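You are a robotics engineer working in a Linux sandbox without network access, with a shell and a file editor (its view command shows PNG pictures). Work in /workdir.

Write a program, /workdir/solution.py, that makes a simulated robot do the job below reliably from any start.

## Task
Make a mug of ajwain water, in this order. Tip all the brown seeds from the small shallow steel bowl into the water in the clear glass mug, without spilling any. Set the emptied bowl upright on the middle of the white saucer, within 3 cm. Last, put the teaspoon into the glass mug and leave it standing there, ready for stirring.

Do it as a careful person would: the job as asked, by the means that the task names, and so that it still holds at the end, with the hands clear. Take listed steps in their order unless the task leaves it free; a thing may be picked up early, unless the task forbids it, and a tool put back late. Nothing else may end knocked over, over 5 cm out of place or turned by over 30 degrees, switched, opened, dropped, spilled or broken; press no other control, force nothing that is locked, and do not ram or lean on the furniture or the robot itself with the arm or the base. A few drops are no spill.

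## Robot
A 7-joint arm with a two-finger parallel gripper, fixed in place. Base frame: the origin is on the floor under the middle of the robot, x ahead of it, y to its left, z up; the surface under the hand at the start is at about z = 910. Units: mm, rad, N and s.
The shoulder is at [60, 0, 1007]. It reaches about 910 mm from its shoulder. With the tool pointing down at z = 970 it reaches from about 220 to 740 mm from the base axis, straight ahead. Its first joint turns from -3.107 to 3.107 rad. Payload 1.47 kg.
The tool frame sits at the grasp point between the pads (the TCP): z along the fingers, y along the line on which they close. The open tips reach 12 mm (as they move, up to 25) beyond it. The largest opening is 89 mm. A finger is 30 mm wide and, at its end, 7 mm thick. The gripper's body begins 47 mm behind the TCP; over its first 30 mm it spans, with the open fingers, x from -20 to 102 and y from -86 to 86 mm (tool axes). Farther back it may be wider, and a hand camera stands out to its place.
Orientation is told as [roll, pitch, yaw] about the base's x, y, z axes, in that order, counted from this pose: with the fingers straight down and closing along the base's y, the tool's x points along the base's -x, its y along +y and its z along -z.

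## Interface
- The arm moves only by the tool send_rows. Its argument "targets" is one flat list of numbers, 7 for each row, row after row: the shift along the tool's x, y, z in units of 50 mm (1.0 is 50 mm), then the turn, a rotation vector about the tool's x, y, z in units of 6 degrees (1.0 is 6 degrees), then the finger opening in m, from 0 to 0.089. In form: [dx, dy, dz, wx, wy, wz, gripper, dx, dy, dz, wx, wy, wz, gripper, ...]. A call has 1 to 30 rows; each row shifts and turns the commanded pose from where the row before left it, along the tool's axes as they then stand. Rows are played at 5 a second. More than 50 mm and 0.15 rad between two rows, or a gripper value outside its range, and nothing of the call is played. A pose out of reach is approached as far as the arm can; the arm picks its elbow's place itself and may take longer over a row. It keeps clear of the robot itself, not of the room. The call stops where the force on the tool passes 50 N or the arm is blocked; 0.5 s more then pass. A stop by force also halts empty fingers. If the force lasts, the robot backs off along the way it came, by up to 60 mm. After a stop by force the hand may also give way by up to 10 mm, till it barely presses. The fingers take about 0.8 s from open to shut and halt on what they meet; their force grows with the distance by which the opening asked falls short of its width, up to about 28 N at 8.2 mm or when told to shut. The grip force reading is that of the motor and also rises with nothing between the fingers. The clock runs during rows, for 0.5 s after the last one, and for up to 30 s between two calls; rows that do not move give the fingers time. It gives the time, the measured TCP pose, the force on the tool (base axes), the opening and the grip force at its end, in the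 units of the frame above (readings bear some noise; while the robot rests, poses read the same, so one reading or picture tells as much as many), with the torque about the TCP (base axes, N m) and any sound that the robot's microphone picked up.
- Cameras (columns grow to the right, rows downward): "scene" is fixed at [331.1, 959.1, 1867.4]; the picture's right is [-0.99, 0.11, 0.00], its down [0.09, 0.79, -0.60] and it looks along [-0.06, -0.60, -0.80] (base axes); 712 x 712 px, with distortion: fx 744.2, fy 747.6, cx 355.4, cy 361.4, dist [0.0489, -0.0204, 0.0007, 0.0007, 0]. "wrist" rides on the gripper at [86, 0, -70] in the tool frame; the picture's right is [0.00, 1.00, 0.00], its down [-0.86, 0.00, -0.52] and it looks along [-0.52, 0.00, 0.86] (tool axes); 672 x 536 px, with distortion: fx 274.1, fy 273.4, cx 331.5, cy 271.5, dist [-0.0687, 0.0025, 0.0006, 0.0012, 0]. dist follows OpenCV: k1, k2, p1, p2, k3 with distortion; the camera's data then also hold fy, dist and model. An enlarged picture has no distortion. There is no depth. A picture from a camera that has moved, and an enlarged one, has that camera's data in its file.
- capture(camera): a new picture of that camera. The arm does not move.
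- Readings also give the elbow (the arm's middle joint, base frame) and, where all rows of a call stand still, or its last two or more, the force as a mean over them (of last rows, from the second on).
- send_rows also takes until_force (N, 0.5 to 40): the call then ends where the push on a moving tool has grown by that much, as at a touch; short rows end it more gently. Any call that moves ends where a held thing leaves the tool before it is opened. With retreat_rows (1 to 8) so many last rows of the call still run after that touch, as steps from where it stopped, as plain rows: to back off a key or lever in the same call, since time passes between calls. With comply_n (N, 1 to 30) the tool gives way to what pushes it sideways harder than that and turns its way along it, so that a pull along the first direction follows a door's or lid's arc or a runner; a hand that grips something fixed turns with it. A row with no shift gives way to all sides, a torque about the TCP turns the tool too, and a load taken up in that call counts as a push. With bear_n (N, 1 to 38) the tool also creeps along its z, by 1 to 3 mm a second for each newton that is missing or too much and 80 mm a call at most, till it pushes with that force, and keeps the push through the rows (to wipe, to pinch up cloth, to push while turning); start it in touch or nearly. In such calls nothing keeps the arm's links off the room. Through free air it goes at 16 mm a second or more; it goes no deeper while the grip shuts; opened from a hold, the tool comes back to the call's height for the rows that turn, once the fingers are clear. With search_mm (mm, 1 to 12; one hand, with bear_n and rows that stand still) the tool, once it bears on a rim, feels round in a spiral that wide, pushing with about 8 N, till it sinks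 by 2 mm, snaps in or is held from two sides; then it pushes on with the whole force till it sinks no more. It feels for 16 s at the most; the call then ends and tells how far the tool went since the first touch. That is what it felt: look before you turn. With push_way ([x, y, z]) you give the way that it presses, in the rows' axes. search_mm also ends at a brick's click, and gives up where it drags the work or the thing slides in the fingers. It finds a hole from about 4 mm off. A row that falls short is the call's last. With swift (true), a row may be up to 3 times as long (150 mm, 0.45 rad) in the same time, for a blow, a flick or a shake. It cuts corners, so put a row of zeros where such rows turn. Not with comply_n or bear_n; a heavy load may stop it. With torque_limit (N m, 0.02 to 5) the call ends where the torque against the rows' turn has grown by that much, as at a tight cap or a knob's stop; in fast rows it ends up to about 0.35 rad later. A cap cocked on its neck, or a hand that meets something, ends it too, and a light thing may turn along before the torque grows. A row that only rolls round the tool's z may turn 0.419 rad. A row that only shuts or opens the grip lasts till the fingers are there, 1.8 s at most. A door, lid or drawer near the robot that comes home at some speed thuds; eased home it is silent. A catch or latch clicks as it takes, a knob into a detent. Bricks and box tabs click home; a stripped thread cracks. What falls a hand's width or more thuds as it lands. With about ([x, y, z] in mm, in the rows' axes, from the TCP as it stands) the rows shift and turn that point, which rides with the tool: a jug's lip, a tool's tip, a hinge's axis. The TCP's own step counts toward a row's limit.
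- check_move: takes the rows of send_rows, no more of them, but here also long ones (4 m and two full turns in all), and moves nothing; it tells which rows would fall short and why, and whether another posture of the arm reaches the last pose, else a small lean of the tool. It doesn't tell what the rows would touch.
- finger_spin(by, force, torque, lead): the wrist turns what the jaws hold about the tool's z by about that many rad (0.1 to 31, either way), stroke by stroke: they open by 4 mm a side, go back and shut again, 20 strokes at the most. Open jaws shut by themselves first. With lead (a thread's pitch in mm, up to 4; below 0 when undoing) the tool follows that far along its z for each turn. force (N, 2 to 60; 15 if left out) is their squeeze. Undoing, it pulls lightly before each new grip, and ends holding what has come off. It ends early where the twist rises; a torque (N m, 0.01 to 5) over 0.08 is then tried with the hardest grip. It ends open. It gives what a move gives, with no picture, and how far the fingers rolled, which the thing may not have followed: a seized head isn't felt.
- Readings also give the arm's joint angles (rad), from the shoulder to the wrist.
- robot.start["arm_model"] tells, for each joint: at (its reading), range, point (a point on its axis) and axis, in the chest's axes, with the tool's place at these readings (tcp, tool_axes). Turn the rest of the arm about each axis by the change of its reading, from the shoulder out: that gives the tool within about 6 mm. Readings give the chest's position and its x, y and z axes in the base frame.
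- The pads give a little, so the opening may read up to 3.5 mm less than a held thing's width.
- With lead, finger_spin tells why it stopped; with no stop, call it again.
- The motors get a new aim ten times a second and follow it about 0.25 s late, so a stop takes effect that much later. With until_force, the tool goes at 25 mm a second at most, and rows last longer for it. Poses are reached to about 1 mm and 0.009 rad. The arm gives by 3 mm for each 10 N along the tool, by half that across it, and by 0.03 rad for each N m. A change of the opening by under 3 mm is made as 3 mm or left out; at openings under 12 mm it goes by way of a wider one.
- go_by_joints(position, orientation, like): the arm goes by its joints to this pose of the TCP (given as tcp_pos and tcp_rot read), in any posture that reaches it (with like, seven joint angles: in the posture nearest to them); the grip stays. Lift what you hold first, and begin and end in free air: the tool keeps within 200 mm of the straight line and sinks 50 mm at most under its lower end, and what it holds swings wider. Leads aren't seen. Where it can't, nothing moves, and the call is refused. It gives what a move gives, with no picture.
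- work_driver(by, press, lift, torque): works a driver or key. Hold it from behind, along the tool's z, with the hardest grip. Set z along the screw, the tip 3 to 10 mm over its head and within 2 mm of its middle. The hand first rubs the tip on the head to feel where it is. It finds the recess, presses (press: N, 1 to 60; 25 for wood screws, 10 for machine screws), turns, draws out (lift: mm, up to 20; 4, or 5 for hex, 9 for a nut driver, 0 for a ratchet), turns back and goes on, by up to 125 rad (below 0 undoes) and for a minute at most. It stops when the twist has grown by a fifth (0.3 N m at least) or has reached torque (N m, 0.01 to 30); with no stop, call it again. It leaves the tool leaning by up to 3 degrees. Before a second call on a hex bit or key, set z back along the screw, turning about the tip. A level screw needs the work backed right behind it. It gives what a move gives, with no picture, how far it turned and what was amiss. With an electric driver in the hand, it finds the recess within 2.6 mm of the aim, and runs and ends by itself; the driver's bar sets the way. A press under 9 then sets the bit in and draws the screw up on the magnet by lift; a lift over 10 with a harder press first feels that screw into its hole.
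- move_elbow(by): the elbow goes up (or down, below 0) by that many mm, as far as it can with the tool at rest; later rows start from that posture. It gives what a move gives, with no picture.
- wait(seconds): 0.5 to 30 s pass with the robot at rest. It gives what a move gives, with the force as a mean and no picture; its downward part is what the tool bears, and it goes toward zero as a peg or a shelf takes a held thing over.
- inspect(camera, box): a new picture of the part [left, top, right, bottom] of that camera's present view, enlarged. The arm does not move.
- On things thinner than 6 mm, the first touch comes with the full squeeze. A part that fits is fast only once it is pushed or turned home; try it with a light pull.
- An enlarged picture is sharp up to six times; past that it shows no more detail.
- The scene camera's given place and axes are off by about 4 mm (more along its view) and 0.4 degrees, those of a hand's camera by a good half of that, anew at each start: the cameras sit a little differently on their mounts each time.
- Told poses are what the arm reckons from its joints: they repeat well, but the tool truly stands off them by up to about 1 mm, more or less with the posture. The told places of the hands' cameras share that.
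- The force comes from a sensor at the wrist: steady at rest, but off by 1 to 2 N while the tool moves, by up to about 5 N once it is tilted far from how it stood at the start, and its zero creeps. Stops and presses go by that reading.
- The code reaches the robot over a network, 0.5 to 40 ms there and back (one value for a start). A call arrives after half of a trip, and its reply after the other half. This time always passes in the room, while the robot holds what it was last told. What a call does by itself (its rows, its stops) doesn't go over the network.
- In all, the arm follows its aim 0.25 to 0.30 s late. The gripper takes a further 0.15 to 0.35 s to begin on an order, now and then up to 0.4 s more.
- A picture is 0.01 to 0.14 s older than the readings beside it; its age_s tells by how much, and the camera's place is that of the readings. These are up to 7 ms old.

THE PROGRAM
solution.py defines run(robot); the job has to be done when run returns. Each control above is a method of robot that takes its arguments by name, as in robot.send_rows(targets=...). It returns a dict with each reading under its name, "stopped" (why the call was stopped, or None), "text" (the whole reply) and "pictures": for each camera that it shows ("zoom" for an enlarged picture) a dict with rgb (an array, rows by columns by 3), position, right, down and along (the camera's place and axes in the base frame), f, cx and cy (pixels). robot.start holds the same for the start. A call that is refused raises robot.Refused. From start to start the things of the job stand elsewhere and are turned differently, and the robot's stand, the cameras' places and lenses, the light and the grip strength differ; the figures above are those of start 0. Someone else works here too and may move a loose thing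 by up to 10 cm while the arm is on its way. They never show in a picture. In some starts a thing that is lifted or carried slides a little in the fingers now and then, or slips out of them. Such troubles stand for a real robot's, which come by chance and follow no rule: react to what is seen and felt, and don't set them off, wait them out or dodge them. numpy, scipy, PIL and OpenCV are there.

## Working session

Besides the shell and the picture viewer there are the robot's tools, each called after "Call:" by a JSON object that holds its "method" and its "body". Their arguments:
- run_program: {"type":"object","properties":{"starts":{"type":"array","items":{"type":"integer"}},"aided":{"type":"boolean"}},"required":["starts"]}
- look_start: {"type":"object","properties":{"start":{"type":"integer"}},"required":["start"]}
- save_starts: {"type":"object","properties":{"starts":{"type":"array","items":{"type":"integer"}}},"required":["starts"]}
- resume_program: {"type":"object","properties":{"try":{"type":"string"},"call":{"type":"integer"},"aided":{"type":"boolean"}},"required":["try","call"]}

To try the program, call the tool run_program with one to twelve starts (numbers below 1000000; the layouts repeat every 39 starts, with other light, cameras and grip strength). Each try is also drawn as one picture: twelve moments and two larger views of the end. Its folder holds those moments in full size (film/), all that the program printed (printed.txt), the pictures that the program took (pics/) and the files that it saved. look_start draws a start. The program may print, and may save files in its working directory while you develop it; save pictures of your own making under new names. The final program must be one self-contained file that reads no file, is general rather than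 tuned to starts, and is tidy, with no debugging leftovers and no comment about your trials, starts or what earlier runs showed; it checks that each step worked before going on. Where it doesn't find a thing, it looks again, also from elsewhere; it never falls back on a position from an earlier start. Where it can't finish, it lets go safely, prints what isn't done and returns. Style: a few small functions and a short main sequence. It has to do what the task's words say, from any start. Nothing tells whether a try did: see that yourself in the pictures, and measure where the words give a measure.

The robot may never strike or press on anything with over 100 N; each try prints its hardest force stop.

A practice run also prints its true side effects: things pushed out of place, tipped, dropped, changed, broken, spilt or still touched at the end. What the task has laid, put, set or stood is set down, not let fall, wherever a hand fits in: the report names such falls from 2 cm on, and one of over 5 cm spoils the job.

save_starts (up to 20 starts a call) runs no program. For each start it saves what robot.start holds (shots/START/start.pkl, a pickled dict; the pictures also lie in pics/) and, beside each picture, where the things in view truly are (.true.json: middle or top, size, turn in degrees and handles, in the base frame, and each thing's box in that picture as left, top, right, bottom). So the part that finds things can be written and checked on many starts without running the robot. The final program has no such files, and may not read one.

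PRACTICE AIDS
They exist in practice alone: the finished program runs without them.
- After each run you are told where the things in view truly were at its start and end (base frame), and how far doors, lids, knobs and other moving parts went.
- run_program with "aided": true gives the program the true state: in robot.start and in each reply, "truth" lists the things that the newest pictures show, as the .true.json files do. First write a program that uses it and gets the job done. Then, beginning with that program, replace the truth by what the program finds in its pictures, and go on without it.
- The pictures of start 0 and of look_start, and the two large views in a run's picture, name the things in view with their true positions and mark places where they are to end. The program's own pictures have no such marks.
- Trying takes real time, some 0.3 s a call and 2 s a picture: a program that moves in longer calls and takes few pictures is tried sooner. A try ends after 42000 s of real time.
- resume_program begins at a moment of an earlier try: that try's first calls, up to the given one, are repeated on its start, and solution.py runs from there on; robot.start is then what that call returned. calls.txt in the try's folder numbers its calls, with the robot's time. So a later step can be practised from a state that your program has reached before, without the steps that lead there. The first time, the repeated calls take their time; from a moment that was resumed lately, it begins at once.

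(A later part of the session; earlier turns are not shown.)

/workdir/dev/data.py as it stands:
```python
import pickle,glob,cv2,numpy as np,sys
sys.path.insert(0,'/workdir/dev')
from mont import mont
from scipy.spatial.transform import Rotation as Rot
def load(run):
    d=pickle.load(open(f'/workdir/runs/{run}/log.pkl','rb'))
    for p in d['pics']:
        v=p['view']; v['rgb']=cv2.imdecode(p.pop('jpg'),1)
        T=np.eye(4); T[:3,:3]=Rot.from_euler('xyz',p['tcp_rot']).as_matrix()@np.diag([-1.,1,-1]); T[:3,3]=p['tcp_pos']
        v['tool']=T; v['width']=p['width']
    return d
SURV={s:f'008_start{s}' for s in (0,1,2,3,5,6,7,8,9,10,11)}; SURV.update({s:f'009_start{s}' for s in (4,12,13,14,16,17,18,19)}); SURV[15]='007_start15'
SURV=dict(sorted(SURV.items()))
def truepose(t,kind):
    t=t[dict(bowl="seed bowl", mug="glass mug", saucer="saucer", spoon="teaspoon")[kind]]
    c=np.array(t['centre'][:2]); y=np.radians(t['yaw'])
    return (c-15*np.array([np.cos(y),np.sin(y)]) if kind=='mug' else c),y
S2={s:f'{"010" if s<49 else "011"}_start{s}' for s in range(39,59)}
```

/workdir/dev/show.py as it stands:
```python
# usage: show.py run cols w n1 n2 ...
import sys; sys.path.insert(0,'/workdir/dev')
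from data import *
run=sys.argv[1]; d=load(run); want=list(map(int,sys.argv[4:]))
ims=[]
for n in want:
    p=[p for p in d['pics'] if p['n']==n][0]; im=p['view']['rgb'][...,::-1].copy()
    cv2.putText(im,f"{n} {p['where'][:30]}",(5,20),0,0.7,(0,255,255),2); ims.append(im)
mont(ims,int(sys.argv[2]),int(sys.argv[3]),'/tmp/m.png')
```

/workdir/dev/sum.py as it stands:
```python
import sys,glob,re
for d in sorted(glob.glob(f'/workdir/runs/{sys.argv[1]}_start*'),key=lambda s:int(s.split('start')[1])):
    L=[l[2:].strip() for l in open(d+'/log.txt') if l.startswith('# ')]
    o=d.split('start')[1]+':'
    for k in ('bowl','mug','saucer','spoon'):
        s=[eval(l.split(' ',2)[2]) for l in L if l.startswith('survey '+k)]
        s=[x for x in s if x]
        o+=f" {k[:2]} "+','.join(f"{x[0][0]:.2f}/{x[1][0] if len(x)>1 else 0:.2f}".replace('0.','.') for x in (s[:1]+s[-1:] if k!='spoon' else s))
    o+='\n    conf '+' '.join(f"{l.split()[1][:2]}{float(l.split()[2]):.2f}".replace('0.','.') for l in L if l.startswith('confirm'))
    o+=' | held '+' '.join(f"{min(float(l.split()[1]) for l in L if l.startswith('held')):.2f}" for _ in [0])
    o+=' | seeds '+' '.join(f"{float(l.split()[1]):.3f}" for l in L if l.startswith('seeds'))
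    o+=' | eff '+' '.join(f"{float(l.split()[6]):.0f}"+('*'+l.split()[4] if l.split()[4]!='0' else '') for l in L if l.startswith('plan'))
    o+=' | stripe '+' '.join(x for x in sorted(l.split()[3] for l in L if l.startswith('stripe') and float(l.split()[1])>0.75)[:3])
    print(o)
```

```bash
cd /workdir; python3 dev/sum.py 018 | cut -c1-330; grep -n "" runs/018_start87/log.txt | sed -n 8,52p | cut -c1-260
```

```text
87: bo 1.05/.58,.91/.55 mu .99/.66,.76/.00 sa 1.10/.00,1.09/.00 sp .99/.68,.69/.61,.65/.63,.67/.60,.65/.60,.67/.60,.66/.58,.65/.58,.65/.62
    conf bo.96 bo1.07 mu1.25 mu.94 sa1.10 sa1.10 bo.97 sa1.10 sp1.06 sp1.04 sp1.08 mu.78 mu.75 | held 0.72 | seeds 0.005 | eff 16 8 6 17 37 | stripe 0.41 0.43 0.45
88: bo 1.05/.59,.92/.55 mu 1.19/.00,1.12/.77 sa 1.10/.00,1.09/.00 sp .95/.66,.65/.57
    conf bo1.08 bo1.09 mu.78 mu.90 sa1.10 sa1.10 bo.93 sa1.10 sp.93 sp.87 sp.96 mu.97 mu1.00 | held 0.64 | seeds -0.001 | eff 10 7 6 19 38 | stripe -0.01 -0.02 -0.2
89: bo 1.04/.62,.88/.65 mu 1.18/.00,1.19/.68 sa 1.07/.00,1.03/.00 sp 1.02/.69,.70/.62
    conf bo1.08 bo1.07 mu1.09 mu1.12 sa1.10 sa1.06 bo.88 sa1.09 sp1.01 sp1.06 sp1.08 mu1.05 mu.90 | held 0.72 | seeds 0.003 | eff 10 6 5 72 39 | stripe 0.21 0.31 0.43
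90: bo 1.06/.59,.92/.58 mu .93/.63,1.02/.55 sa 1.10/.00,1.07/.00 sp .94/.66,.64/.58
    conf bo1.09 bo1.05 mu1.14 mu1.14 sa1.10 sa1.10 bo.97 sa1.10 sp.98 sp.74 sp.86 mu.94 mu.71 | held 0.70 | seeds 0.021 | eff 16 11 8 22 35 | stripe 0.3 0.3 0.37
91: bo 1.04/.56,.96/.56 mu 1.04/.36,1.02/.90 sa 1.06/.53,1.07/.53 sp 1.06/.67,.67/.59
    conf bo1.05 bo1.03 mu1.22 mu1.30 sa1.09 sa1.09 bo.97 sa1.09 sp1.00 sp1.04 sp1.04 mu.73 mu.97 | held 0.72 | seeds 0.012 | eff 11 7 6 16 37 | stripe 0.23 0.25 0.25
92: bo 1.05/.00,.93/.51 mu 1.10/.35,1.10/.66 sa 1.09/.00,1.08/.00 sp .99/.68,.70/.56
    conf bo1.08 bo1.08 mu1.15 mu.77 sa1.10 sa1.10 bo.99 sa1.09 sp1.09 sp1.07 sp1.09 mu.89 mu.88 | held 0.87 | seeds 0.008 | eff 10 7 8 16 37 | stripe 0.04 0.08 0.16
93: bo 1.05/.62,.93/.62 mu 1.29/.00,1.34/.60 sa 1.10/.00,1.09/.00 sp .94/.63,.85/.61,.85/.60,.62/.60
    conf bo1.08 bo1.09 mu1.13 mu.82 sa1.10 sa1.09 bo.97 sa1.10 sp1.01 sp1.04 sp1.04 sp1.13 sp1.12 sp.92 sp1.11 sp1.06 sp1.05 mu1.10 mu1.05 | held 0.89 | seeds 0.019 | eff 10 7 7 29 29 31 60 | stripe 0.29 0.33 0.34
94: bo 1.05/.41,.89/.50 mu .91/.00,.91/.68 sa 1.10/.29,1.09/.00 sp .90/.00,.55/.54
    conf bo1.02 bo1.09 mu1.09 mu.98 sa1.01 sa.86 bo.87 sa1.10 sp1.04 sp1.03 sp1.10 mu.99 mu.97 | held 0.56 | seeds 0.004 | eff 9 16 7 23 47 | stripe 0.29
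95: bo 1.06/.57,1.06/.57 mu .90/.61,.90/.61 sa 1.05/.51,1.05/.51 sp 1.05/.66
    conf bo1.07 bo1.08 mu1.20 mu1.05 sa1.07 sa1.10 bo1.01 sa1.10 sp1.00 sp1.04 sp1.08 mu.86 mu.82 | held 0.71 | seeds 0.003 | eff 11 8 7 17 39 | stripe 
96: bo 1.06/.56,.94/.60 mu 1.17/.40,1.17/.61 sa 1.10/.52,1.08/.53 sp 1.07/.68,.69/.64
    conf bo.98 bo1.05 mu1.10 mu1.04 sa1.06 sa1.10 bo.97 sa1.09 sp1.09 sp1.12 sp1.13 mu1.03 mu1.04 | held 0.81 | seeds 0.017 | eff 12 6 7 16 38 | stripe 0.11 0.16 0.3
97: bo 1.05/.41,.94/.43 mu 1.02/.73,.95/.83 sa 1.09/.00,1.10/.32 sp 1.01/.62,.59/.55
    conf bo.96 bo1.07 mu1.00 mu.85 sa1.10 sa1.10 bo.90 sa1.10 sp.94 sp.99 sp1.01 mu.94 mu.95 | held 0.67 | seeds 0.002 | eff 11 9 7 17 38 | stripe 0.16 0.19 0.19
8:36 travel<take_bowl<tip_seeds t=74.2 p=[358.3, 161.8, 1062.4] F=[0.7, -0.3, -0.2] w=28.1 ff=0.0 q=[0.21, -0.58, 0.05, 2.35, 0.38, 1.31, 0.16] 
9:37 confirm<take_bowl<tip_seeds PIC  bowl=[356.0, 202.0, 929.0],13.0,0 s mug=[516.0, 434.0, 955.0],-61.0,0 aucer=[69.0, 535.0, 920.0],-112.0,0 spoon=[614.0, 268.0, 918.0],-34.0,0
10:# confirm bowl 0.96 [357. 200.] 2.2
11:39 take_bowl<tip_seeds t=75.7 p=[357.7, 144.4, 989.9] F=[0.6, -0.7, -0.4] w=28.1 ff=0.1 q=[0.2, -0.58, 0.03, 2.55, 0.4, 1.13, 0.06] 
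12:40 confirm<take_bowl<tip_seeds PIC  bowl=[356.0, 202.0, 929.0],13.0,0 s mug=[516.0, 434.0, 955.0],-61.0,0 aucer=[69.0, 535.0, 920.0],-112.0,0 spoon=[614.0, 268.0, 918.0],-34.0,0
13:# confirm bowl 1.07 [357. 200.] 0.0
14:42 take_bowl<tip_seeds t=78.1 p=[357.1, 159.5, 947.8] F=[0.3, -0.3, 0.1] w=28.1 ff=0.1 q=[0.23, -0.52, 0.06, 2.63, 0.44, 0.98, 0.04] 
15:43 set_grip<pick_up<take_bowl<tip_seeds t=80.1 p=[357.4, 159.6, 948.6] F=[1.4, 0.1, 2.7] w=6.8 ff=20.6 q=[0.23, -0.52, 0.06, 2.63, 0.45, 0.98, 0.04] 
16:44 pick_up<take_bowl<tip_seeds t=82.3 p=[356.9, 160.2, 1062.4] F=[1.1, -0.4, -1.3] w=6.8 ff=20.5 q=[0.21, -0.59, 0.05, 2.35, 0.37, 1.31, 0.16] 
17:45 take_bowl<tip_seeds PIC  bowl=[357.0, 200.0, 1043.0],12.0,1 s mug=[516.0, 434.0, 955.0],-61.0,0 aucer=[69.0, 535.0, 920.0],-112.0,0 spoon=[614.0, 268.0, 918.0],-34.0,0
18:# held 0.92 [-1.  -0.9  6.3] 0.0
19:# plan mug 212 tried 0 effort 8.5 total 8.5
20:47 travel<tip_seeds t=89.0 p=[458.2, 490.7, 1116.3] F=[0.5, -0.6, -0.8] w=6.8 ff=20.8 q=[0.33, 0.34, 0.54, 1.37, 0.24, 1.17, 2.92] 
21:48 confirm<tip_seeds PIC  bowl=[482.0, 490.0, 1078.0],-118.0,46 s mug=[516.0, 434.0, 955.0],-61.0,0 aucer=[69.0, 535.0, 920.0],-112.0,0 spoon=[614.0, 268.0, 918.0],-34.0,0
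22:# held 0.9 [-1.  -0.9  4.3] 0.0
23:# confirm mug 1.25 [509. 447.] 1.4
24:50 tip_seeds t=90.1 p=[462.1, 482.5, 1088.0] F=[0.1, -0.8, -0.8] w=6.8 ff=20.8 q=[0.21, 0.3, 0.58, 1.56, 0.49, 1.04, 2.72] 
25:51 confirm<tip_seeds PIC  bowl=[482.0, 488.0, 1048.0],-123.0,56 s mug=[516.0, 434.0, 955.0],-61.0,0 aucer=[69.0, 535.0, 920.0],-112.0,0 spoon=[614.0, 268.0, 918.0],-34.0,0
26:# held 0.9 [0.  0.9 1.7] 0.0
27:# confirm mug 0.94 [509. 447.] 0.0
28:53 tip_seeds t=96.9 p=[498.9, 423.6, 1088.3] F=[0.5, -1.7, -1.4] w=6.8 ff=20.5 q=[-0.24, 0.53, 0.75, 1.75, 1.34, 1.32, 2.08] 
29:54 tip_seeds t=98.1 p=[502.9, 417.6, 1084.8] F=[0.4, -1.5, -1.9] w=6.8 ff=20.6 q=[-0.26, 0.59, 0.76, 1.76, 1.39, 1.37, 2.03] 
30:55 tip_seeds t=99.7 p=[502.8, 417.7, 1084.7] F=[0.6, -1.4, -1.8] w=6.8 ff=20.9 q=[-0.26, 0.59, 0.76, 1.76, 1.39, 1.37, 2.03] 
31:56 back_along<tip_seeds t=102.6 p=[459.7, 493.7, 1111.1] F=[0.7, -0.5, -1.0] w=6.8 ff=20.8 q=[0.33, 0.35, 0.55, 1.37, 0.23, 1.16, 2.93] 
32:57 tip_seeds PIC  bowl=[483.0, 493.0, 1073.0],-118.0,46 s mug=[516.0, 434.0, 955.0],-61.0,0 aucer=[69.0, 535.0, 920.0],-112.0,0 spoon=[614.0, 268.0, 918.0],-34.0,0
33:# held 0.92 [ 0.  -0.9  4.3] 0.0
34:# seeds 0.004791911
35:# plan saucer 15 tried 0 effort 6.2 total 6.2
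36:59 travel<set_bowl t=108.3 p=[40.6, 504.3, 1071.9] F=[0.4, -0.6, -1.3] w=6.8 ff=21.3 q=[0.74, -0.15, 0.92, 1.92, -0.16, 1.1, 2.52] 
37:60 confirm<set_bowl PIC  bowl=[70.0, 532.0, 1051.0],-34.0,1 s mug=[516.0, 434.0, 955.0],-61.0,0 aucer=[69.0, 535.0, 920.0],-112.0,0 spoon=[614.0, 268.0, 918.0],-34.0,0
38:# held 0.72 [-1.   0.9  3.7] 0.0
39:# confirm saucer 1.1 [ 68. 534.] 2.0
40:62 set_bowl t=109.9 p=[40.4, 504.6, 1007.0] F=[0.5, -0.5, -0.9] w=6.8 ff=21.1 q=[0.72, -0.1, 0.96, 2.07, -0.23, 0.93, 2.6] 
41:63 confirm<set_bowl PIC  bowl=[70.0, 532.0, 987.0],-34.0,1 s mug=[516.0, 434.0, 955.0],-61.0,0 aucer=[69.0, 535.0, 920.0],-112.0,0 spoon=[614.0, 268.0, 918.0],-34.0,0
42:# held 0.91 [ 1. -0.  4.] 0.0
43:# confirm saucer 1.1 [ 68. 534.] 0.0
44:65 put_down<set_bowl t=111.2 p=[38.7, 505.6, 981.9] F=[0.4, -0.1, -0.8] w=6.8 ff=20.6 q=[0.72, -0.06, 0.98, 2.11, -0.29, 0.87, 2.66] 
45:66 put_down<set_bowl t=114.3 p=[38.6, 505.9, 956.1] F=[1.1, -0.8, -0.2] w=6.8 ff=20.6 q=[0.71, -0.01, 0.99, 2.15, -0.37, 0.81, 2.73] ['stopped in row 13: the force on the tool changed by as much as was asked; the commanded pose now lies on the r']
46:67 set_grip<release<put_down<set_bowl t=116.1 p=[38.6, 505.9, 956.1] F=[0.9, -0.7, -0.2] w=18.0 ff=0.0 q=[0.71, -0.01, 0.99, 2.15, -0.37, 0.81, 2.73] 
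47:68 release<put_down<set_bowl t=117.5 p=[27.3, 494.1, 998.6] F=[0.7, -0.2, -0.9] w=18.0 ff=0.0 q=[0.74, -0.14, 0.96, 2.12, -0.2, 0.9, 2.61] 
48:69 set_bowl t=119.0 p=[27.3, 495.0, 1058.8] F=[0.8, -0.2, -0.5] w=28.1 ff=0.0 q=[0.74, -0.19, 0.94, 1.98, -0.14, 1.07, 2.53] 
49:70 confirm<set_bowl PIC  bowl=[68.0, 533.0, 936.0],-34.0,0 s mug=[516.0, 434.0, 955.0],-61.0,0 aucer=[69.0, 535.0, 920.0],-112.0,0 spoon=[614.0, 268.0, 918.0],-34.0,0
50:# confirm bowl 0.97 [ 66.6 529.8] 4.5
51:71 confirm<set_bowl PIC  bowl=[68.0, 533.0, 936.0],-34.0,0 s mug=[516.0, 434.0, 955.0],-61.0,0 aucer=[69.0, 535.0, 920.0],-112.0,0 spoon=[614.0, 268.0, 918.0],-34.0,0
52:# confirm saucer 1.1 [ 68. 534.] 0.0
```

```bash
cd /workdir; grep -v PIC runs/018_start95/log.txt | grep -n -E "stand_spoon|survey|free_hand|Trouble" | sed -n '16,34p' | cut -c1-330
```

```text
61:93 set_grip<release<stand_spoon t=154.6 p=[714.5, -88.3, 1020.5] F=[-0.4, -1.2, 1.0] w=18.0 ff=0.1 q=[0.95, 0.54, -1.14, 1.84, -0.13, 0.45, -2.24] 
62:94 release<stand_spoon t=156.1 p=[692.4, -66.0, 1052.7] F=[-0.6, -1.4, 0.7] w=18.0 ff=0.0 q=[1.15, 0.47, -1.3, 1.88, -0.18, 0.53, -2.21] 
63:95 withdraw<stand_spoon t=157.5 p=[691.8, -66.5, 1102.5] F=[-0.4, -1.5, 0.7] w=28.0 ff=0.1 q=[1.18, 0.4, -1.33, 1.78, -0.22, 0.65, -2.24] 
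64:96 withdraw<stand_spoon t=159.4 p=[502.2, -66.8, 1252.3] F=[-0.8, -1.5, 0.9] w=28.0 ff=0.1 q=[2.23, 0.67, -2.49, 2.0, 0.0, 0.99, -2.59] 
65:101 raise_elbow<survey t=172.3 p=[446.5, -51.5, 1249.4] F=[-0.2, -1.1, 1.4] w=88.5 ff=0.2 q=[1.76, 1.04, -2.63, 2.09, 0.96, 1.43, -0.7] ['out of reach, approached as far as the arm can: row 1']
66:102 travel<survey t=175.5 p=[243.6, 189.2, 1250.8] F=[0.3, -0.4, 0.8] w=88.5 ff=0.0 q=[1.85, 1.39, -3.06, 2.14, 1.2, 2.37, -1.14] ["out of reach, approached as far as the arm can: row 13 (row 13: the arm would meet the robot's body; short by "]
67:# Trouble in check_spoon: the arm fell short of its aim.
68:103 set_grip<release<free_hand t=178.0 p=[244.3, 189.1, 1250.7] F=[0.2, 0.1, 0.8] w=17.5 ff=0.1 q=[1.85, 1.39, -3.06, 2.14, 1.2, 2.37, -1.14] 
69:104 release<free_hand t=178.8 p=[244.3, 189.1, 1250.7] F=[0.4, -0.1, 1.0] w=17.5 ff=0.0 q=[1.85, 1.39, -3.06, 2.14, 1.2, 2.37, -1.14] ["out of reach, approached as far as the arm can: row 1 (row 1: the arm would meet the robot's body; short by 11"]
70:105 withdraw<free_hand t=180.1 p=[244.3, 189.1, 1250.7] F=[0.3, 0.1, 1.0] w=27.5 ff=0.0 q=[1.85, 1.39, -3.06, 2.14, 1.2, 2.37, -1.14] ["out of reach, approached as far as the arm can: row 1 (row 1: the arm would meet the robot's body; short by 12"]
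71:106 withdraw<free_hand t=180.8 p=[244.4, 188.9, 1249.8] F=[0.1, 0.0, 1.1] w=27.5 ff=0.1 q=[1.85, 1.39, -3.06, 2.14, 1.2, 2.37, -1.14] 
72:110 raise_elbow<survey t=188.3 p=[368.2, 237.7, 1249.6] F=[0.2, -0.4, 0.9] w=88.8 ff=0.2 q=[1.78, 1.39, -2.76, 2.05, 1.46, 2.11, -0.92] ['out of reach, approached as far as the arm can: row 1']
73:111 travel<survey t=190.9 p=[148.7, 336.0, 1249.6] F=[0.8, 0.9, 0.4] w=88.8 ff=0.1 q=[1.92, 1.51, -3.06, 2.1, 1.7, 2.67, -1.0] ["out of reach, approached as far as the arm can: row 10 (row 10: the arm would meet the robot's body; short by "]
74:# Trouble in check_spoon: the arm fell short of its aim.
75:112 set_grip<release<free_hand t=193.0 p=[149.8, 336.0, 1249.4] F=[0.7, 0.7, 0.4] w=18.0 ff=0.1 q=[1.92, 1.51, -3.06, 2.1, 1.7, 2.67, -0.99] 
76:113 release<free_hand t=193.8 p=[149.8, 336.0, 1249.4] F=[0.6, 0.7, 0.3] w=18.0 ff=0.1 q=[1.92, 1.51, -3.06, 2.1, 1.7, 2.67, -0.99] ["out of reach, approached as far as the arm can: row 1 (row 1: the arm would meet the robot's body; short by 11"]
77:114 withdraw<free_hand t=195.0 p=[149.8, 336.0, 1249.4] F=[0.7, 0.9, 0.4] w=28.0 ff=0.1 q=[1.92, 1.51, -3.06, 2.1, 1.7, 2.67, -0.99] ["out of reach, approached as far as the arm can: row 1 (row 1: the arm would meet the robot's body; short by 13"]
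78:115 withdraw<free_hand t=195.8 p=[149.6, 336.0, 1250.5] F=[0.7, 0.6, 0.1] w=28.0 ff=0.0 q=[1.92, 1.5, -3.06, 2.09, 1.7, 2.67, -0.99] 
79:117 straighten<survey t=199.7 p=[154.3, 346.1, 1250.5] F=[0.0, 0.4, 0.1] w=88.5 ff=0.0 q=[1.76, 1.23, -2.93, 1.31, 1.46, 2.91, -1.16] ["out of reach, approached as far as the arm can: row 7 (row 7: the arm would meet the robot's body; short by 1."]
```

```bash
cd /workdir; python3 dev/show.py 018_start87 3 640 45 48 51 57 60 89; grep -n PIC runs/018_start87/log.txt | cut -c1-60 | tail -12; cat runs/018_start87/calls.txt | sed -n 44,60p | cut -c1-200; ls runs/018_start87/film
```

```text
21:48 confirm<tip_seeds PIC  bowl=[482.0, 490.0, 1078.0],-11
25:51 confirm<tip_seeds PIC  bowl=[482.0, 488.0, 1048.0],-12
32:57 tip_seeds PIC  bowl=[483.0, 493.0, 1073.0],-118.0,46 s
37:60 confirm<set_bowl PIC  bowl=[70.0, 532.0, 1051.0],-34.0
41:63 confirm<set_bowl PIC  bowl=[70.0, 532.0, 987.0],-34.0,
49:70 confirm<set_bowl PIC  bowl=[68.0, 533.0, 936.0],-34.0,
51:71 confirm<set_bowl PIC  bowl=[68.0, 533.0, 936.0],-34.0,
57:75 confirm<take_spoon<stand_spoon PIC  bowl=[68.0, 533.0,
60:78 confirm<take_spoon<stand_spoon PIC  bowl=[68.0, 533.0,
63:81 confirm<take_spoon<stand_spoon PIC  bowl=[68.0, 533.0,
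70:87 confirm<stand_spoon PIC  bowl=[68.0, 533.0, 936.0],-34
73:90 confirm<stand_spoon PIC  bowl=[68.0, 533.0, 936.0],-34
44 82.3 s send_rows
45 82.4 s capture
46 83.0 s check_move
47 89.0 s send_rows
48 89.0 s capture
49 89.1 s check_move
50 90.1 s send_rows
51 90.2 s capture
52 90.3 s check_move
53 96.9 s send_rows
54 98.1 s send_rows
55 99.7 s send_rows
56 102.6 s send_rows
57 102.7 s capture
58 102.9 s check_move
59 108.3 s send_rows
60 108.3 s capture
00_0s.png
01_28s.png
02_71s.png
03_103s.png
04_127s.png
05_159s.png
06_225s.png
07_295s.png
08_385s.png
09_480s.png
10_603s.png
11_723s.pngTraceback (most recent call last):
  File "/workdir/dev/show.py", line 7, in <module>
    p=[p for p in d['pics'] if p['n']==n][0]; im=p['view']['rgb'][...,::-1].copy()
      ~~~~~~~~~~~~~~~~~~~~~~~~~~~~~~~~~~~^^^
IndexError: list index out of range
```

```bash
cd /workdir; python3 dev/show.py 018_start87 3 640 45 48 51 57 87 90
```

```text
(no output)
```

View /tmp/m.png

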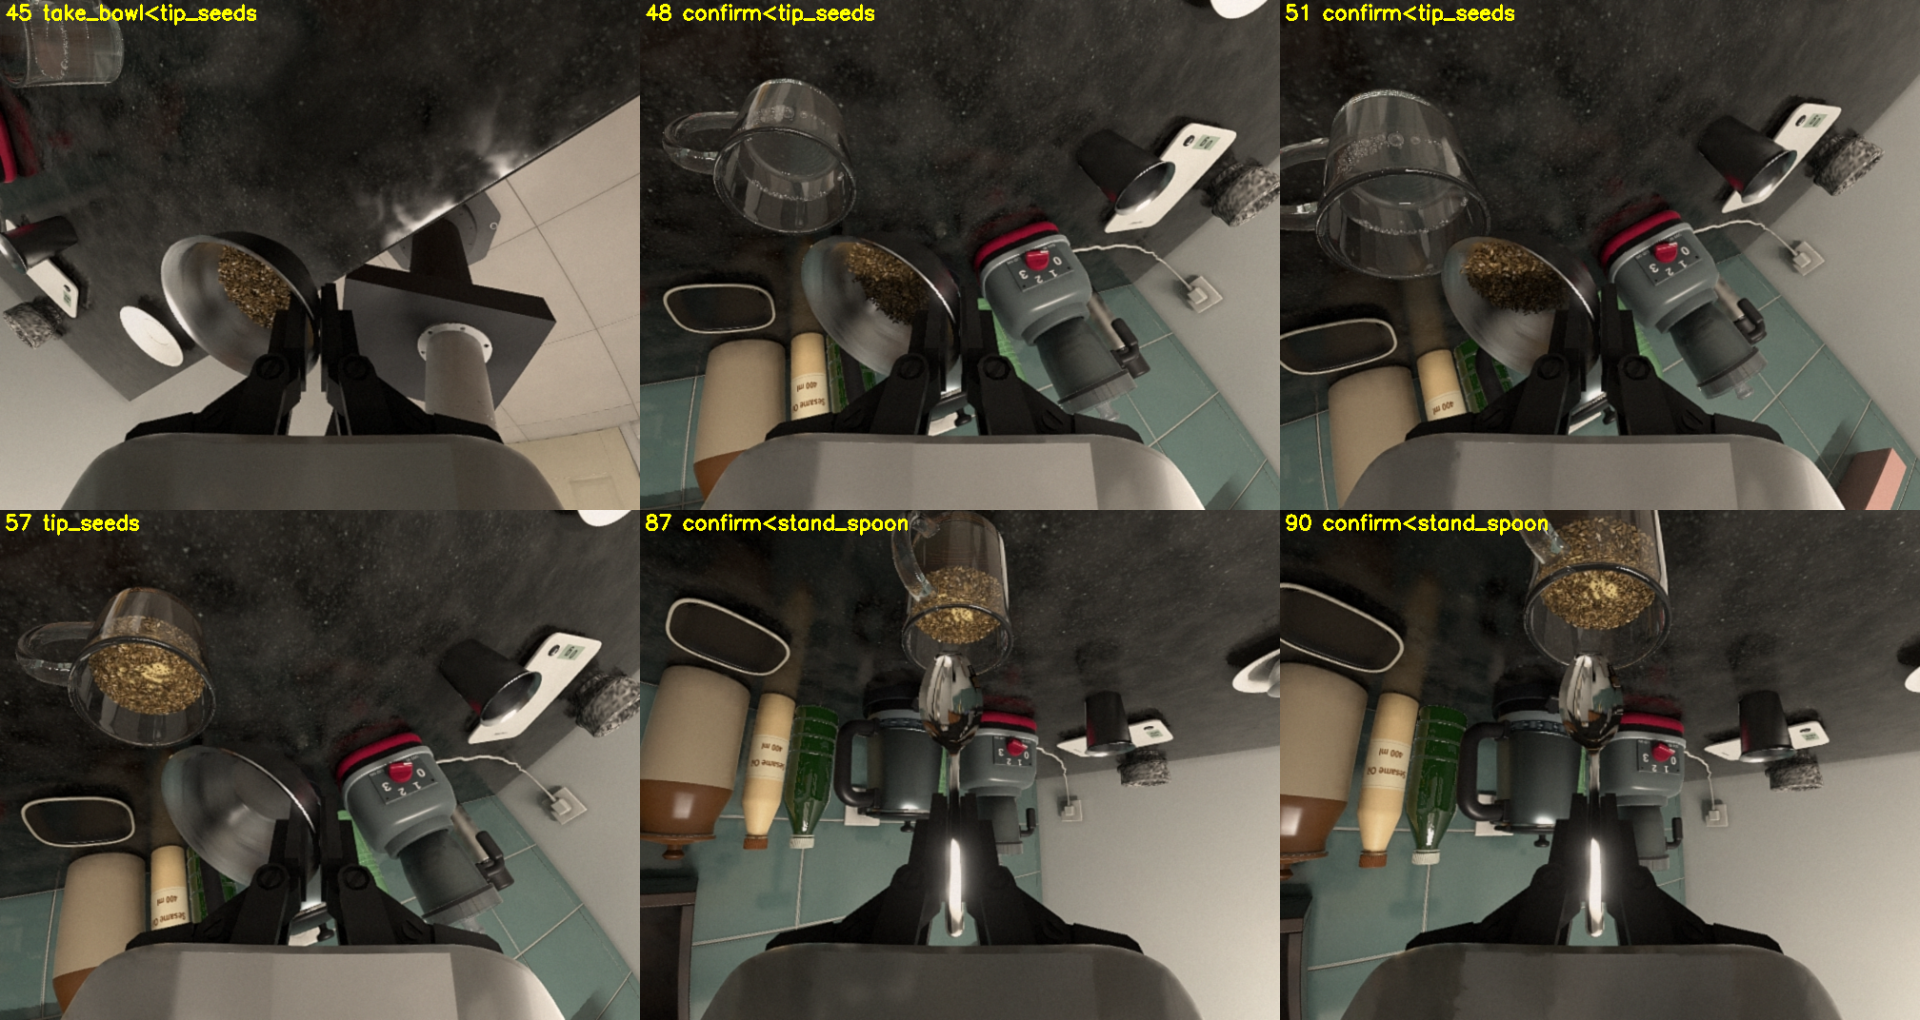

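```bash
cd /workdir; cat > solution.py <<'EOF'
def run(robot):
    robot.wait(seconds=1.0)
EOF
sed -n '53,100p' runs/018_start87/log.txt | grep -E "stand_spoon" | grep -v PIC | cut -c1-240 | tail -12
```

```text
80 take_spoon<stand_spoon t=132.4 p=[597.4, 277.2, 945.1] F=[0.5, 0.1, -0.3] w=28.1 ff=0.1 q=[0.38, 0.36, 0.29, 1.74, -0.73, 0.99, 1.61] 
82 take_spoon<stand_spoon t=134.2 p=[597.4, 278.2, 940.2] F=[-0.3, -0.2, 0.3] w=28.1 ff=0.0 q=[0.38, 0.37, 0.29, 1.75, -0.73, 0.98, 1.62] ['stopped in row 6: the force on the tool changed by as much as was asked; the commanded pose now lies
83 set_grip<pick_up<take_spoon<stand_spoon t=136.2 p=[597.4, 278.2, 940.1] F=[-0.2, 0.0, -0.3] w=7.6 ff=20.5 q=[0.38, 0.37, 0.29, 1.75, -0.73, 0.98, 1.62] 
84 pick_up<take_spoon<stand_spoon t=138.4 p=[597.0, 278.2, 1056.0] F=[-0.4, -0.1, -0.8] w=7.6 ff=21.6 q=[0.39, 0.29, 0.31, 1.54, -0.62, 1.22, 1.44] 
86 travel<stand_spoon t=143.3 p=[509.9, 404.5, 1134.1] F=[0.5, -0.9, -1.3] w=7.6 ff=21.0 q=[0.12, 0.11, 0.44, 1.7, 0.76, 1.01, 1.81] 
89 stand_spoon t=144.5 p=[509.7, 445.7, 1113.6] F=[0.3, -1.1, -0.9] w=7.6 ff=20.4 q=[0.18, 0.19, 0.47, 1.67, 0.71, 0.91, 1.86] 
92 stand_spoon t=145.4 p=[508.6, 447.0, 1113.5] F=[0.8, -0.9, -1.3] w=7.6 ff=21.0 q=[0.18, 0.19, 0.47, 1.67, 0.71, 0.91, 1.86] 
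93 stand_spoon t=150.8 p=[509.4, 447.0, 1020.6] F=[0.8, -1.2, -1.2] w=7.6 ff=21.1 q=[0.19, 0.26, 0.48, 1.83, 0.81, 0.73, 1.68] 
94 set_grip<release<stand_spoon t=152.6 p=[509.4, 447.0, 1020.5] F=[0.7, -1.2, -0.1] w=18.0 ff=0.0 q=[0.19, 0.26, 0.48, 1.83, 0.81, 0.73, 1.68] 
95 release<stand_spoon t=154.0 p=[509.3, 414.0, 1051.8] F=[0.8, -0.9, -1.2] w=18.0 ff=0.1 q=[0.14, 0.16, 0.46, 1.85, 0.83, 0.84, 1.67] 
96 withdraw<stand_spoon t=155.4 p=[509.4, 413.8, 1102.0] F=[0.5, -0.8, -1.0] w=28.1 ff=0.0 q=[0.13, 0.13, 0.45, 1.76, 0.78, 0.93, 1.77] 
97 withdraw<stand_spoon t=157.4 p=[372.0, 326.6, 1251.2] F=[1.5, -0.7, -0.9] w=28.1 ff=0.1 q=[0.03, -0.42, 0.32, 1.87, 0.89, 1.4, 1.88] 
```

Call:
{"method": "resume_program", "body": {"try": "018_start87", "call": 57, "aided": true}}

```text
start 87: the program ran to its end; ended at 104 s after 1 calls; force stops 0; side effects: seed bowl tipped; seed bowl is still touched; picture: runs/019_start87/film.png
truly, at the start (base frame, mm): seed bowl middle [356.0, 202.0, 929.0], turned 13.0 degrees; glass mug middle [516.0, 434.0, 955.0], turned -61.0 degrees; saucer middle [69.0, 535.0, 920.0], turned -112.0 degrees; teaspoon middle [614.0, 268.0, 918.0], turned -34.0 degrees; glass mug top [509.0, 447.0, 919.0], turned -61.0 degrees
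truly, at the end (base frame, mm): seed bowl middle [483.0, 493.0, 1073.0], turned -118.0 degrees; glass mug middle [516.0, 434.0, 955.0], turned -61.0 degrees; saucer middle [69.0, 535.0, 920.0], turned -112.0 degrees; teaspoon middle [614.0, 268.0, 918.0], turned -34.0 degrees; glass mug top [509.0, 447.0, 919.0], turned -61.0 degrees; kettle switch middle [559.0, 633.0, 948.0], turned to 0.0 degrees (shut 0.0, open 14.0); kettle lid middle [601.0, 722.0, 1105.0], turned to -0.0 degrees (shut 0.0, open 82.0); grinder dial middle [403.0, 731.0, 982.0], turned to 0.0 degrees (shut 0.0, open 144.0); kettle middle [617.0, 699.0, 1014.0], turned -53.0 degrees; steel tumbler middle [261.0, 686.0, 957.0], turned -45.0 degrees; grinder jar lid middle [432.0, 811.0, 1172.0], turned 160.0 degrees; grinder jar middle [410.0, 819.0, 1109.0], turned 160.0 degrees; kettle base middle [598.0, 725.0, 921.0], turned -53.0 degrees; mixer grinder middle [432.0, 811.0, 988.0], turned -20.0 degrees; black dish middle [772.0, 527.0, 917.0], turned -54.0 degrees; bottle cap middle [777.0, 743.0, 1153.0], turned -25.0 degrees
truly, parts that move: kettle switch turns from 0 (shut) to 14 (open) degrees: 0 at the start, 0 to 0 on the way, 0 at the end; kettle lid turns from 0 (shut) to 82 (open) degrees: -0 at the start, -0 to -0 on the way, -0 at the end; grinder dial turns from 0 (shut) to 144 (open) degrees: 0 at the start, 0 to 0 on the way, 0 at the end
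```

Call:
{"method": "resume_program", "body": {"try": "018_start87", "call": 97}}

```text
start 87: the program ran to its end; ended at 159 s after 1 calls; force stops 0; side effects: none; picture: runs/020_start87/film.png
truly, at the start (base frame, mm): seed bowl middle [356.0, 202.0, 929.0], turned 13.0 degrees; glass mug middle [516.0, 434.0, 955.0], turned -61.0 degrees; saucer middle [69.0, 535.0, 920.0], turned -112.0 degrees; teaspoon middle [614.0, 268.0, 918.0], turned -34.0 degrees; glass mug top [509.0, 447.0, 919.0], turned -61.0 degrees
truly, at the end (base frame, mm): seed bowl middle [68.0, 533.0, 936.0], turned -34.0 degrees; glass mug middle [516.0, 434.0, 955.0], turned -61.0 degrees; saucer middle [69.0, 535.0, 920.0], turned -112.0 degrees; teaspoon middle [507.0, 462.0, 978.0], turned -85.0 degrees; glass mug top [509.0, 447.0, 919.0], turned -61.0 degrees
truly, parts that move: kettle switch turns from 0 (shut) to 14 (open) degrees: 0 at the start, 0 to 0 on the way, 0 at the end; kettle lid turns from 0 (shut) to 82 (open) degrees: -0 at the start, -0 to -0 on the way, -0 at the end; grinder dial turns from 0 (shut) to 144 (open) degrees: 0 at the start, 0 to 0 on the way, 0 at the end; kitchen scale tare button slides from 0 (shut) to 2 (open) mm: -0 at the start, -0 to -0 on the way, -0 at the end; top drawer slides from 0 (shut) to 475 (open) mm: 0 at the start, 0 to 0 on the way, 0 at the end
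```

Call:
{"method": "resume_program", "body": {"try": "018_start87", "call": 92}}

```text
start 87: the program ran to its end; ended at 147 s after 1 calls; force stops 0; side effects: teaspoon is still touched; picture: runs/021_start87/film.png
truly, at the start (base frame, mm): seed bowl middle [356.0, 202.0, 929.0], turned 13.0 degrees; glass mug middle [516.0, 434.0, 955.0], turned -61.0 degrees; saucer middle [69.0, 535.0, 920.0], turned -112.0 degrees; teaspoon middle [614.0, 268.0, 918.0], turned -34.0 degrees; glass mug top [509.0, 447.0, 919.0], turned -61.0 degrees
truly, at the end (base frame, mm): seed bowl middle [68.0, 533.0, 936.0], turned -34.0 degrees; glass mug middle [516.0, 434.0, 955.0], turned -61.0 degrees; saucer middle [69.0, 535.0, 920.0], turned -112.0 degrees; teaspoon middle [510.0, 462.0, 1089.0], turned -84.0 degrees; glass mug top [509.0, 447.0, 919.0], turned -61.0 degrees; kettle switch middle [559.0, 633.0, 948.0], turned to 0.0 degrees (shut 0.0, open 14.0); kettle lid middle [601.0, 722.0, 1105.0], turned to -0.0 degrees (shut 0.0, open 82.0); kettle middle [617.0, 699.0, 1014.0], turned -53.0 degrees; grinder dial middle [403.0, 731.0, 982.0], turned to 0.0 degrees (shut 0.0, open 144.0); black dish middle [772.0, 527.0, 917.0], turned -54.0 degrees; kettle base middle [598.0, 725.0, 921.0], turned -53.0 degrees; steel tumbler middle [746.0, 209.0, 957.0], turned -45.0 degrees; grinder jar lid middle [432.0, 811.0, 1172.0], turned 160.0 degrees; steel tumbler middle [261.0, 686.0, 957.0], turned -45.0 degrees; grinder jar middle [410.0, 819.0, 1109.0], turned 160.0 degrees; bottle cap middle [819.0, 687.0, 1153.0], turned -45.0 degrees
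truly, parts that move: kettle switch turns from 0 (shut) to 14 (open) degrees: 0 at the start, 0 to 0 on the way, 0 at the end; kettle lid turns from 0 (shut) to 82 (open) degrees: -0 at the start, -0 to -0 on the way, -0 at the end; grinder dial turns from 0 (shut) to 144 (open) degrees: 0 at the start, 0 to 0 on the way, 0 at the end; kitchen scale tare button slides from 0 (shut) to 2 (open) mm: -0 at the start, -0 to -0 on the way, -0 at the end; top drawer slides from 0 (shut) to 475 (open) mm: 0 at the start, 0 to 0 on the way, 0 at the end
```

Call:
{"method": "resume_program", "body": {"try": "018_start87", "call": 393}}

```text
start 87: the program ran to its end; ended at 724 s after 1 calls; force stops 0; side effects: spilled 2 ml, and the words allow no drop; something was spilt; picture: runs/022_start87/film.png
truly, at the start (base frame, mm): seed bowl middle [356.0, 202.0, 929.0], turned 13.0 degrees; glass mug middle [516.0, 434.0, 955.0], turned -61.0 degrees; saucer middle [69.0, 535.0, 920.0], turned -112.0 degrees; teaspoon middle [614.0, 268.0, 918.0], turned -34.0 degrees; glass mug top [509.0, 447.0, 919.0], turned -61.0 degrees
truly, at the end (base frame, mm): seed bowl middle [68.0, 533.0, 936.0], turned -34.0 degrees; glass mug middle [516.0, 434.0, 955.0], turned -61.0 degrees; saucer middle [69.0, 535.0, 920.0], turned -112.0 degrees; teaspoon middle [507.0, 462.0, 978.0], turned -85.0 degrees; glass mug top [509.0, 447.0, 919.0], turned -61.0 degrees
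```

```bash
cd /workdir; grep -v -E "PIC|stripe|# survey" runs/018_start87/log.txt | sed -n '/^97 /,$p' | cut -c1-200 | head -40
```

```text
97 withdraw<stand_spoon t=157.4 p=[372.0, 326.6, 1251.2] F=[1.5, -0.7, -0.9] w=28.1 ff=0.1 q=[0.03, -0.42, 0.32, 1.87, 0.89, 1.4, 1.88] 
101 raise_elbow<survey t=168.6 p=[352.9, 258.3, 1251.6] F=[0.9, -0.8, -0.8] w=88.8 ff=0.0 q=[0.68, -0.74, 0.02, 2.17, 0.03, 0.98, -0.02] ['out of reach, approached as far as the arm can: row 1']
# styles [ 34.  36.  35.  37.  59.  52. 150.  88.]
# Trouble in check_spoon: the spoon is not to be seen.
131 set_grip<release<free_hand t=224.8 p=[458.8, 21.1, 1252.7] F=[1.2, -0.8, -0.3] w=18.0 ff=0.0 q=[0.36, -0.45, -0.37, 1.78, 0.22, 1.44, -0.83] 
132 release<free_hand t=226.2 p=[443.5, 4.1, 1290.8] F=[1.0, -0.5, -0.3] w=18.0 ff=0.1 q=[0.36, -0.43, -0.4, 1.63, 0.22, 1.57, -0.83] 
133 withdraw<free_hand t=227.6 p=[444.6, 4.9, 1341.0] F=[0.6, -0.1, -0.4] w=28.1 ff=0.0 q=[0.38, -0.31, -0.45, 1.36, 0.27, 1.72, -0.82] 
134 withdraw<free_hand t=228.8 p=[444.1, 4.8, 1252.3] F=[0.9, -0.7, -0.4] w=28.1 ff=0.1 q=[0.34, -0.5, -0.38, 1.8, 0.21, 1.46, -0.86] 
138 raise_elbow<survey t=237.2 p=[450.0, 4.4, 1249.6] F=[0.6, -0.2, -0.5] w=88.8 ff=0.0 q=[0.05, -0.74, -0.02, 2.17, -0.03, 0.98, 0.02] ['out of reach, approached as far as the arm can: row 1']
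# styles [ 34.  36.  35.  36.  59.  51. 134.  85.]
# Trouble in check_spoon: the spoon is not to be seen.
168 set_grip<release<free_hand t=294.7 p=[455.2, 63.8, 1250.0] F=[1.1, -0.7, -0.9] w=18.4 ff=0.0 q=[0.33, -0.43, -0.29, 1.78, 0.29, 1.45, -0.89] 
169 release<free_hand t=296.1 p=[442.6, 44.8, 1288.8] F=[1.0, -1.1, -0.4] w=18.4 ff=0.2 q=[0.33, -0.4, -0.33, 1.62, 0.29, 1.58, -0.9] 
170 withdraw<free_hand t=297.5 p=[442.0, 45.1, 1339.6] F=[0.7, -0.6, -0.5] w=28.3 ff=0.0 q=[0.35, -0.29, -0.37, 1.35, 0.33, 1.74, -0.87] 
171 withdraw<free_hand t=298.6 p=[442.5, 45.5, 1250.0] F=[1.3, -0.6, 0.4] w=28.3 ff=0.1 q=[0.31, -0.47, -0.31, 1.8, 0.28, 1.48, -0.92] 
175 raise_elbow<survey t=306.9 p=[448.2, 40.0, 1250.9] F=[1.0, -0.3, -1.0] w=88.8 ff=0.0 q=[0.04, -0.74, 0.03, 2.17, 0.05, 0.98, -0.05] ['out of reach, approached as far as the arm can: row 1']
# styles [ 34.  36.  35.  36.  59.  51. 134.  85.]
# Trouble in check_spoon: the spoon is not to be seen.
205 set_grip<release<free_hand t=363.7 p=[445.8, 104.1, 1250.2] F=[0.7, -0.5, -0.2] w=17.6 ff=0.2 q=[0.43, -0.44, -0.28, 1.78, 0.28, 1.45, -0.89] 
206 release<free_hand t=365.1 p=[434.5, 84.8, 1288.7] F=[1.2, -0.9, -0.5] w=17.6 ff=0.1 q=[0.42, -0.41, -0.32, 1.63, 0.28, 1.58, -0.89] 
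207 withdraw<free_hand t=366.5 p=[434.0, 84.9, 1338.3] F=[0.6, -1.1, -0.1] w=27.6 ff=0.1 q=[0.44, -0.3, -0.35, 1.37, 0.32, 1.73, -0.86] 
208 withdraw<free_hand t=367.7 p=[434.4, 84.4, 1250.1] F=[0.3, -1.0, -0.1] w=27.6 ff=0.1 q=[0.4, -0.48, -0.3, 1.8, 0.27, 1.47, -0.92] 
212 raise_elbow<survey t=375.7 p=[441.9, 75.1, 1249.8] F=[1.1, -0.4, -0.4] w=88.8 ff=0.1 q=[0.12, -0.74, 0.04, 2.17, 0.05, 0.99, -0.04] ['out of reach, approached as far as the arm can: row 1']
# styles [ 34.  36.  36.  37.  62.  52. 148.  87.]
# Trouble in check_spoon: the spoon is not to be seen.
242 set_grip<release<free_hand t=430.8 p=[459.3, 22.3, 1250.7] F=[1.1, -0.6, -0.2] w=18.0 ff=0.0 q=[0.27, -0.44, -0.32, 1.78, 0.26, 1.44, -0.87] 
243 release<free_hand t=432.1 p=[444.6, 5.0, 1289.4] F=[1.3, -0.9, -0.5] w=18.0 ff=0.0 q=[0.27, -0.41, -0.35, 1.63, 0.26, 1.58, -0.87] 
244 withdraw<free_hand t=433.5 p=[444.5, 5.7, 1339.5] F=[0.7, -1.1, -0.5] w=28.1 ff=0.0 q=[0.29, -0.3, -0.39, 1.36, 0.3, 1.73, -0.85] 
245 withdraw<free_hand t=434.7 p=[444.6, 5.4, 1250.6] F=[0.6, -0.7, -0.3] w=28.1 ff=0.2 q=[0.25, -0.48, -0.33, 1.8, 0.25, 1.47, -0.9] 
249 raise_elbow<survey t=443.0 p=[450.3, 4.6, 1250.7] F=[0.7, -0.5, -0.6] w=88.8 ff=0.1 q=[-0.02, -0.74, 0.02, 2.17, 0.02, 0.98, -0.02] ['out of reach, approached as far as the arm can: row 1']
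# styles [ 34.  36.  37.  37.  63.  53. 163.  92.]
# Trouble in check_spoon: the spoon is not to be seen.
279 set_grip<release<free_hand t=501.9 p=[456.2, 62.6, 1249.0] F=[0.7, -0.9, -0.5] w=18.0 ff=0.0 q=[0.32, -0.43, -0.28, 1.78, 0.28, 1.44, -0.88] 
280 release<free_hand t=503.2 p=[443.2, 45.0, 1287.6] F=[1.2, -0.7, -0.1] w=18.0 ff=0.0 q=[0.32, -0.4, -0.32, 1.63, 0.28, 1.58, -0.88] 
281 withdraw<free_hand t=504.6 p=[443.0, 45.7, 1337.9] F=[0.9, -0.6, -0.9] w=28.1 ff=0.1 q=[0.34, -0.29, -0.36, 1.36, 0.32, 1.73, -0.86] 
282 withdraw<free_hand t=505.8 p=[442.9, 44.8, 1248.3] F=[0.8, -0.9, -0.5] w=28.1 ff=0.0 q=[0.3, -0.47, -0.3, 1.8, 0.27, 1.47, -0.91] 
286 raise_elbow<survey t=514.0 p=[448.6, 39.5, 1249.2] F=[1.0, -0.4, -0.7] w=88.8 ff=0.1 q=[0.04, -0.74, 0.04, 2.17, 0.05, 0.98, -0.04] ['out of reach, approached as far as the arm can: row 1']
# styles [ 34.  36.  36.  37.  62.  52. 152.  88.]
# Trouble in check_spoon: the spoon is not to be seen.
316 set_grip<release<free_hand t=572.6 p=[444.7, 103.1, 1249.9] F=[0.5, -0.6, -0.3] w=17.6 ff=0.1 q=[0.42, -0.44, -0.28, 1.78, 0.28, 1.45, -0.88] 
```

```bash
cd /workdir; cat > solution.py <<'EOF'
def run(robot):
    for _ in range(19):
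        robot.wait(seconds=30.0)
EOF
```

```text
(no output)
```

Call:
{"method": "resume_program", "body": {"try": "018_start87", "call": 97}}

```text
start 87: the simulator could not run this start; take another
```

```bash
cd /workdir; cat > solution.py <<'EOF'
def run(robot):
    robot.wait(seconds=1.0)
EOF
```

```text
(no output)
```

Call:
{"method": "resume_program", "body": {"try": "018_start87", "call": 205}}

```text
start 87: the program ran to its end; ended at 365 s after 1 calls; force stops 0; side effects: spilled 1 ml, and the words allow no drop; picture: runs/024_start87/film.png
truly, at the start (base frame, mm): seed bowl middle [356.0, 202.0, 929.0], turned 13.0 degrees; glass mug middle [516.0, 434.0, 955.0], turned -61.0 degrees; saucer middle [69.0, 535.0, 920.0], turned -112.0 degrees; teaspoon middle [614.0, 268.0, 918.0], turned -34.0 degrees; glass mug top [509.0, 447.0, 919.0], turned -61.0 degrees
truly, at the end (base frame, mm): seed bowl middle [68.0, 533.0, 936.0], turned -34.0 degrees; glass mug middle [516.0, 434.0, 955.0], turned -61.0 degrees; saucer middle [69.0, 535.0, 920.0], turned -112.0 degrees; teaspoon middle [507.0, 462.0, 978.0], turned -85.0 degrees; glass mug top [509.0, 447.0, 919.0], turned -61.0 degrees; steel tumbler middle [746.0, 209.0, 957.0], turned -45.0 degrees
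```

```bash
cd /workdir; cat > solution.py <<'EOF'
def run(robot):
    for _ in range(9):
        robot.wait(seconds=30.0)
EOF
```

```text
(no output)
```

Call:
{"method": "resume_program", "body": {"try": "018_start87", "call": 97}}

```text
start 87: the program ran to its end; ended at 432 s after 9 calls; force stops 0; side effects: spilled 2 ml, and the words allow no drop; something was spilt; picture: runs/025_start87/film.png
truly, at the start (base frame, mm): seed bowl middle [356.0, 202.0, 929.0], turned 13.0 degrees; glass mug middle [516.0, 434.0, 955.0], turned -61.0 degrees; saucer middle [69.0, 535.0, 920.0], turned -112.0 degrees; teaspoon middle [614.0, 268.0, 918.0], turned -34.0 degrees; glass mug top [509.0, 447.0, 919.0], turned -61.0 degrees
truly, at the end (base frame, mm): seed bowl middle [68.0, 533.0, 936.0], turned -34.0 degrees; glass mug middle [516.0, 434.0, 955.0], turned -61.0 degrees; saucer middle [69.0, 535.0, 920.0], turned -112.0 degrees; teaspoon middle [507.0, 462.0, 978.0], turned -85.0 degrees; glass mug top [509.0, 447.0, 919.0], turned -61.0 degrees
truly, parts that move: kettle switch turns from 0 (shut) to 14 (open) degrees: 0 at the start, 0 to 0 on the way, 0 at the end; kettle lid turns from 0 (shut) to 82 (open) degrees: -0 at the start, -0 to -0 on the way, -0 at the end; grinder dial turns from 0 (shut) to 144 (open) degrees: 0 at the start, 0 to 0 on the way, 0 at the end; kitchen scale tare button slides from 0 (shut) to 2 (open) mm: -0 at the start, -0 to -0 on the way, -0 at the end; top drawer slides from 0 (shut) to 475 (open) mm: 0 at the start, 0 to 0 on the way, 0 at the end
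```

Call:
{"method": "resume_program", "body": {"try": "018_start87", "call": 71}}

```text
start 87: the program ran to its end; ended at 394 s after 9 calls; force stops 0; side effects: none; picture: runs/026_start87/film.png
truly, at the start (base frame, mm): seed bowl middle [356.0, 202.0, 929.0], turned 13.0 degrees; glass mug middle [516.0, 434.0, 955.0], turned -61.0 degrees; saucer middle [69.0, 535.0, 920.0], turned -112.0 degrees; teaspoon middle [614.0, 268.0, 918.0], turned -34.0 degrees; glass mug top [509.0, 447.0, 919.0], turned -61.0 degrees
truly, at the end (base frame, mm): seed bowl middle [68.0, 533.0, 936.0], turned -34.0 degrees; glass mug middle [516.0, 434.0, 955.0], turned -61.0 degrees; saucer middle [69.0, 535.0, 920.0], turned -112.0 degrees; teaspoon middle [614.0, 268.0, 918.0], turned -34.0 degrees; glass mug top [509.0, 447.0, 919.0], turned -61.0 degrees; kitchen scale tare button middle [119.0, 769.0, 929.0], slid to -0.0 (shut 0.0, open 2.0); steel tumbler middle [261.0, 686.0, 957.0], turned -45.0 degrees; kitchen scale middle [134.0, 870.0, 919.0], turned -41.0 degrees; grinder dial middle [403.0, 731.0, 982.0], turned to 0.0 degrees (shut 0.0, open 144.0)
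truly, parts that move: kettle switch turns from 0 (shut) to 14 (open) degrees: 0 at the start, 0 to 0 on the way, 0 at the end; kettle lid turns from 0 (shut) to 82 (open) degrees: -0 at the start, -0 to -0 on the way, -0 at the end; grinder dial turns from 0 (shut) to 144 (open) degrees: 0 at the start, 0 to 0 on the way, 0 at the end; kitchen scale tare button slides from 0 (shut) to 2 (open) mm: -0 at the start, -0 to -0 on the way, -0 at the end; top drawer slides from 0 (shut) to 475 (open) mm: 0 at the start, 0 to 0 on the way, 0 at the end
```

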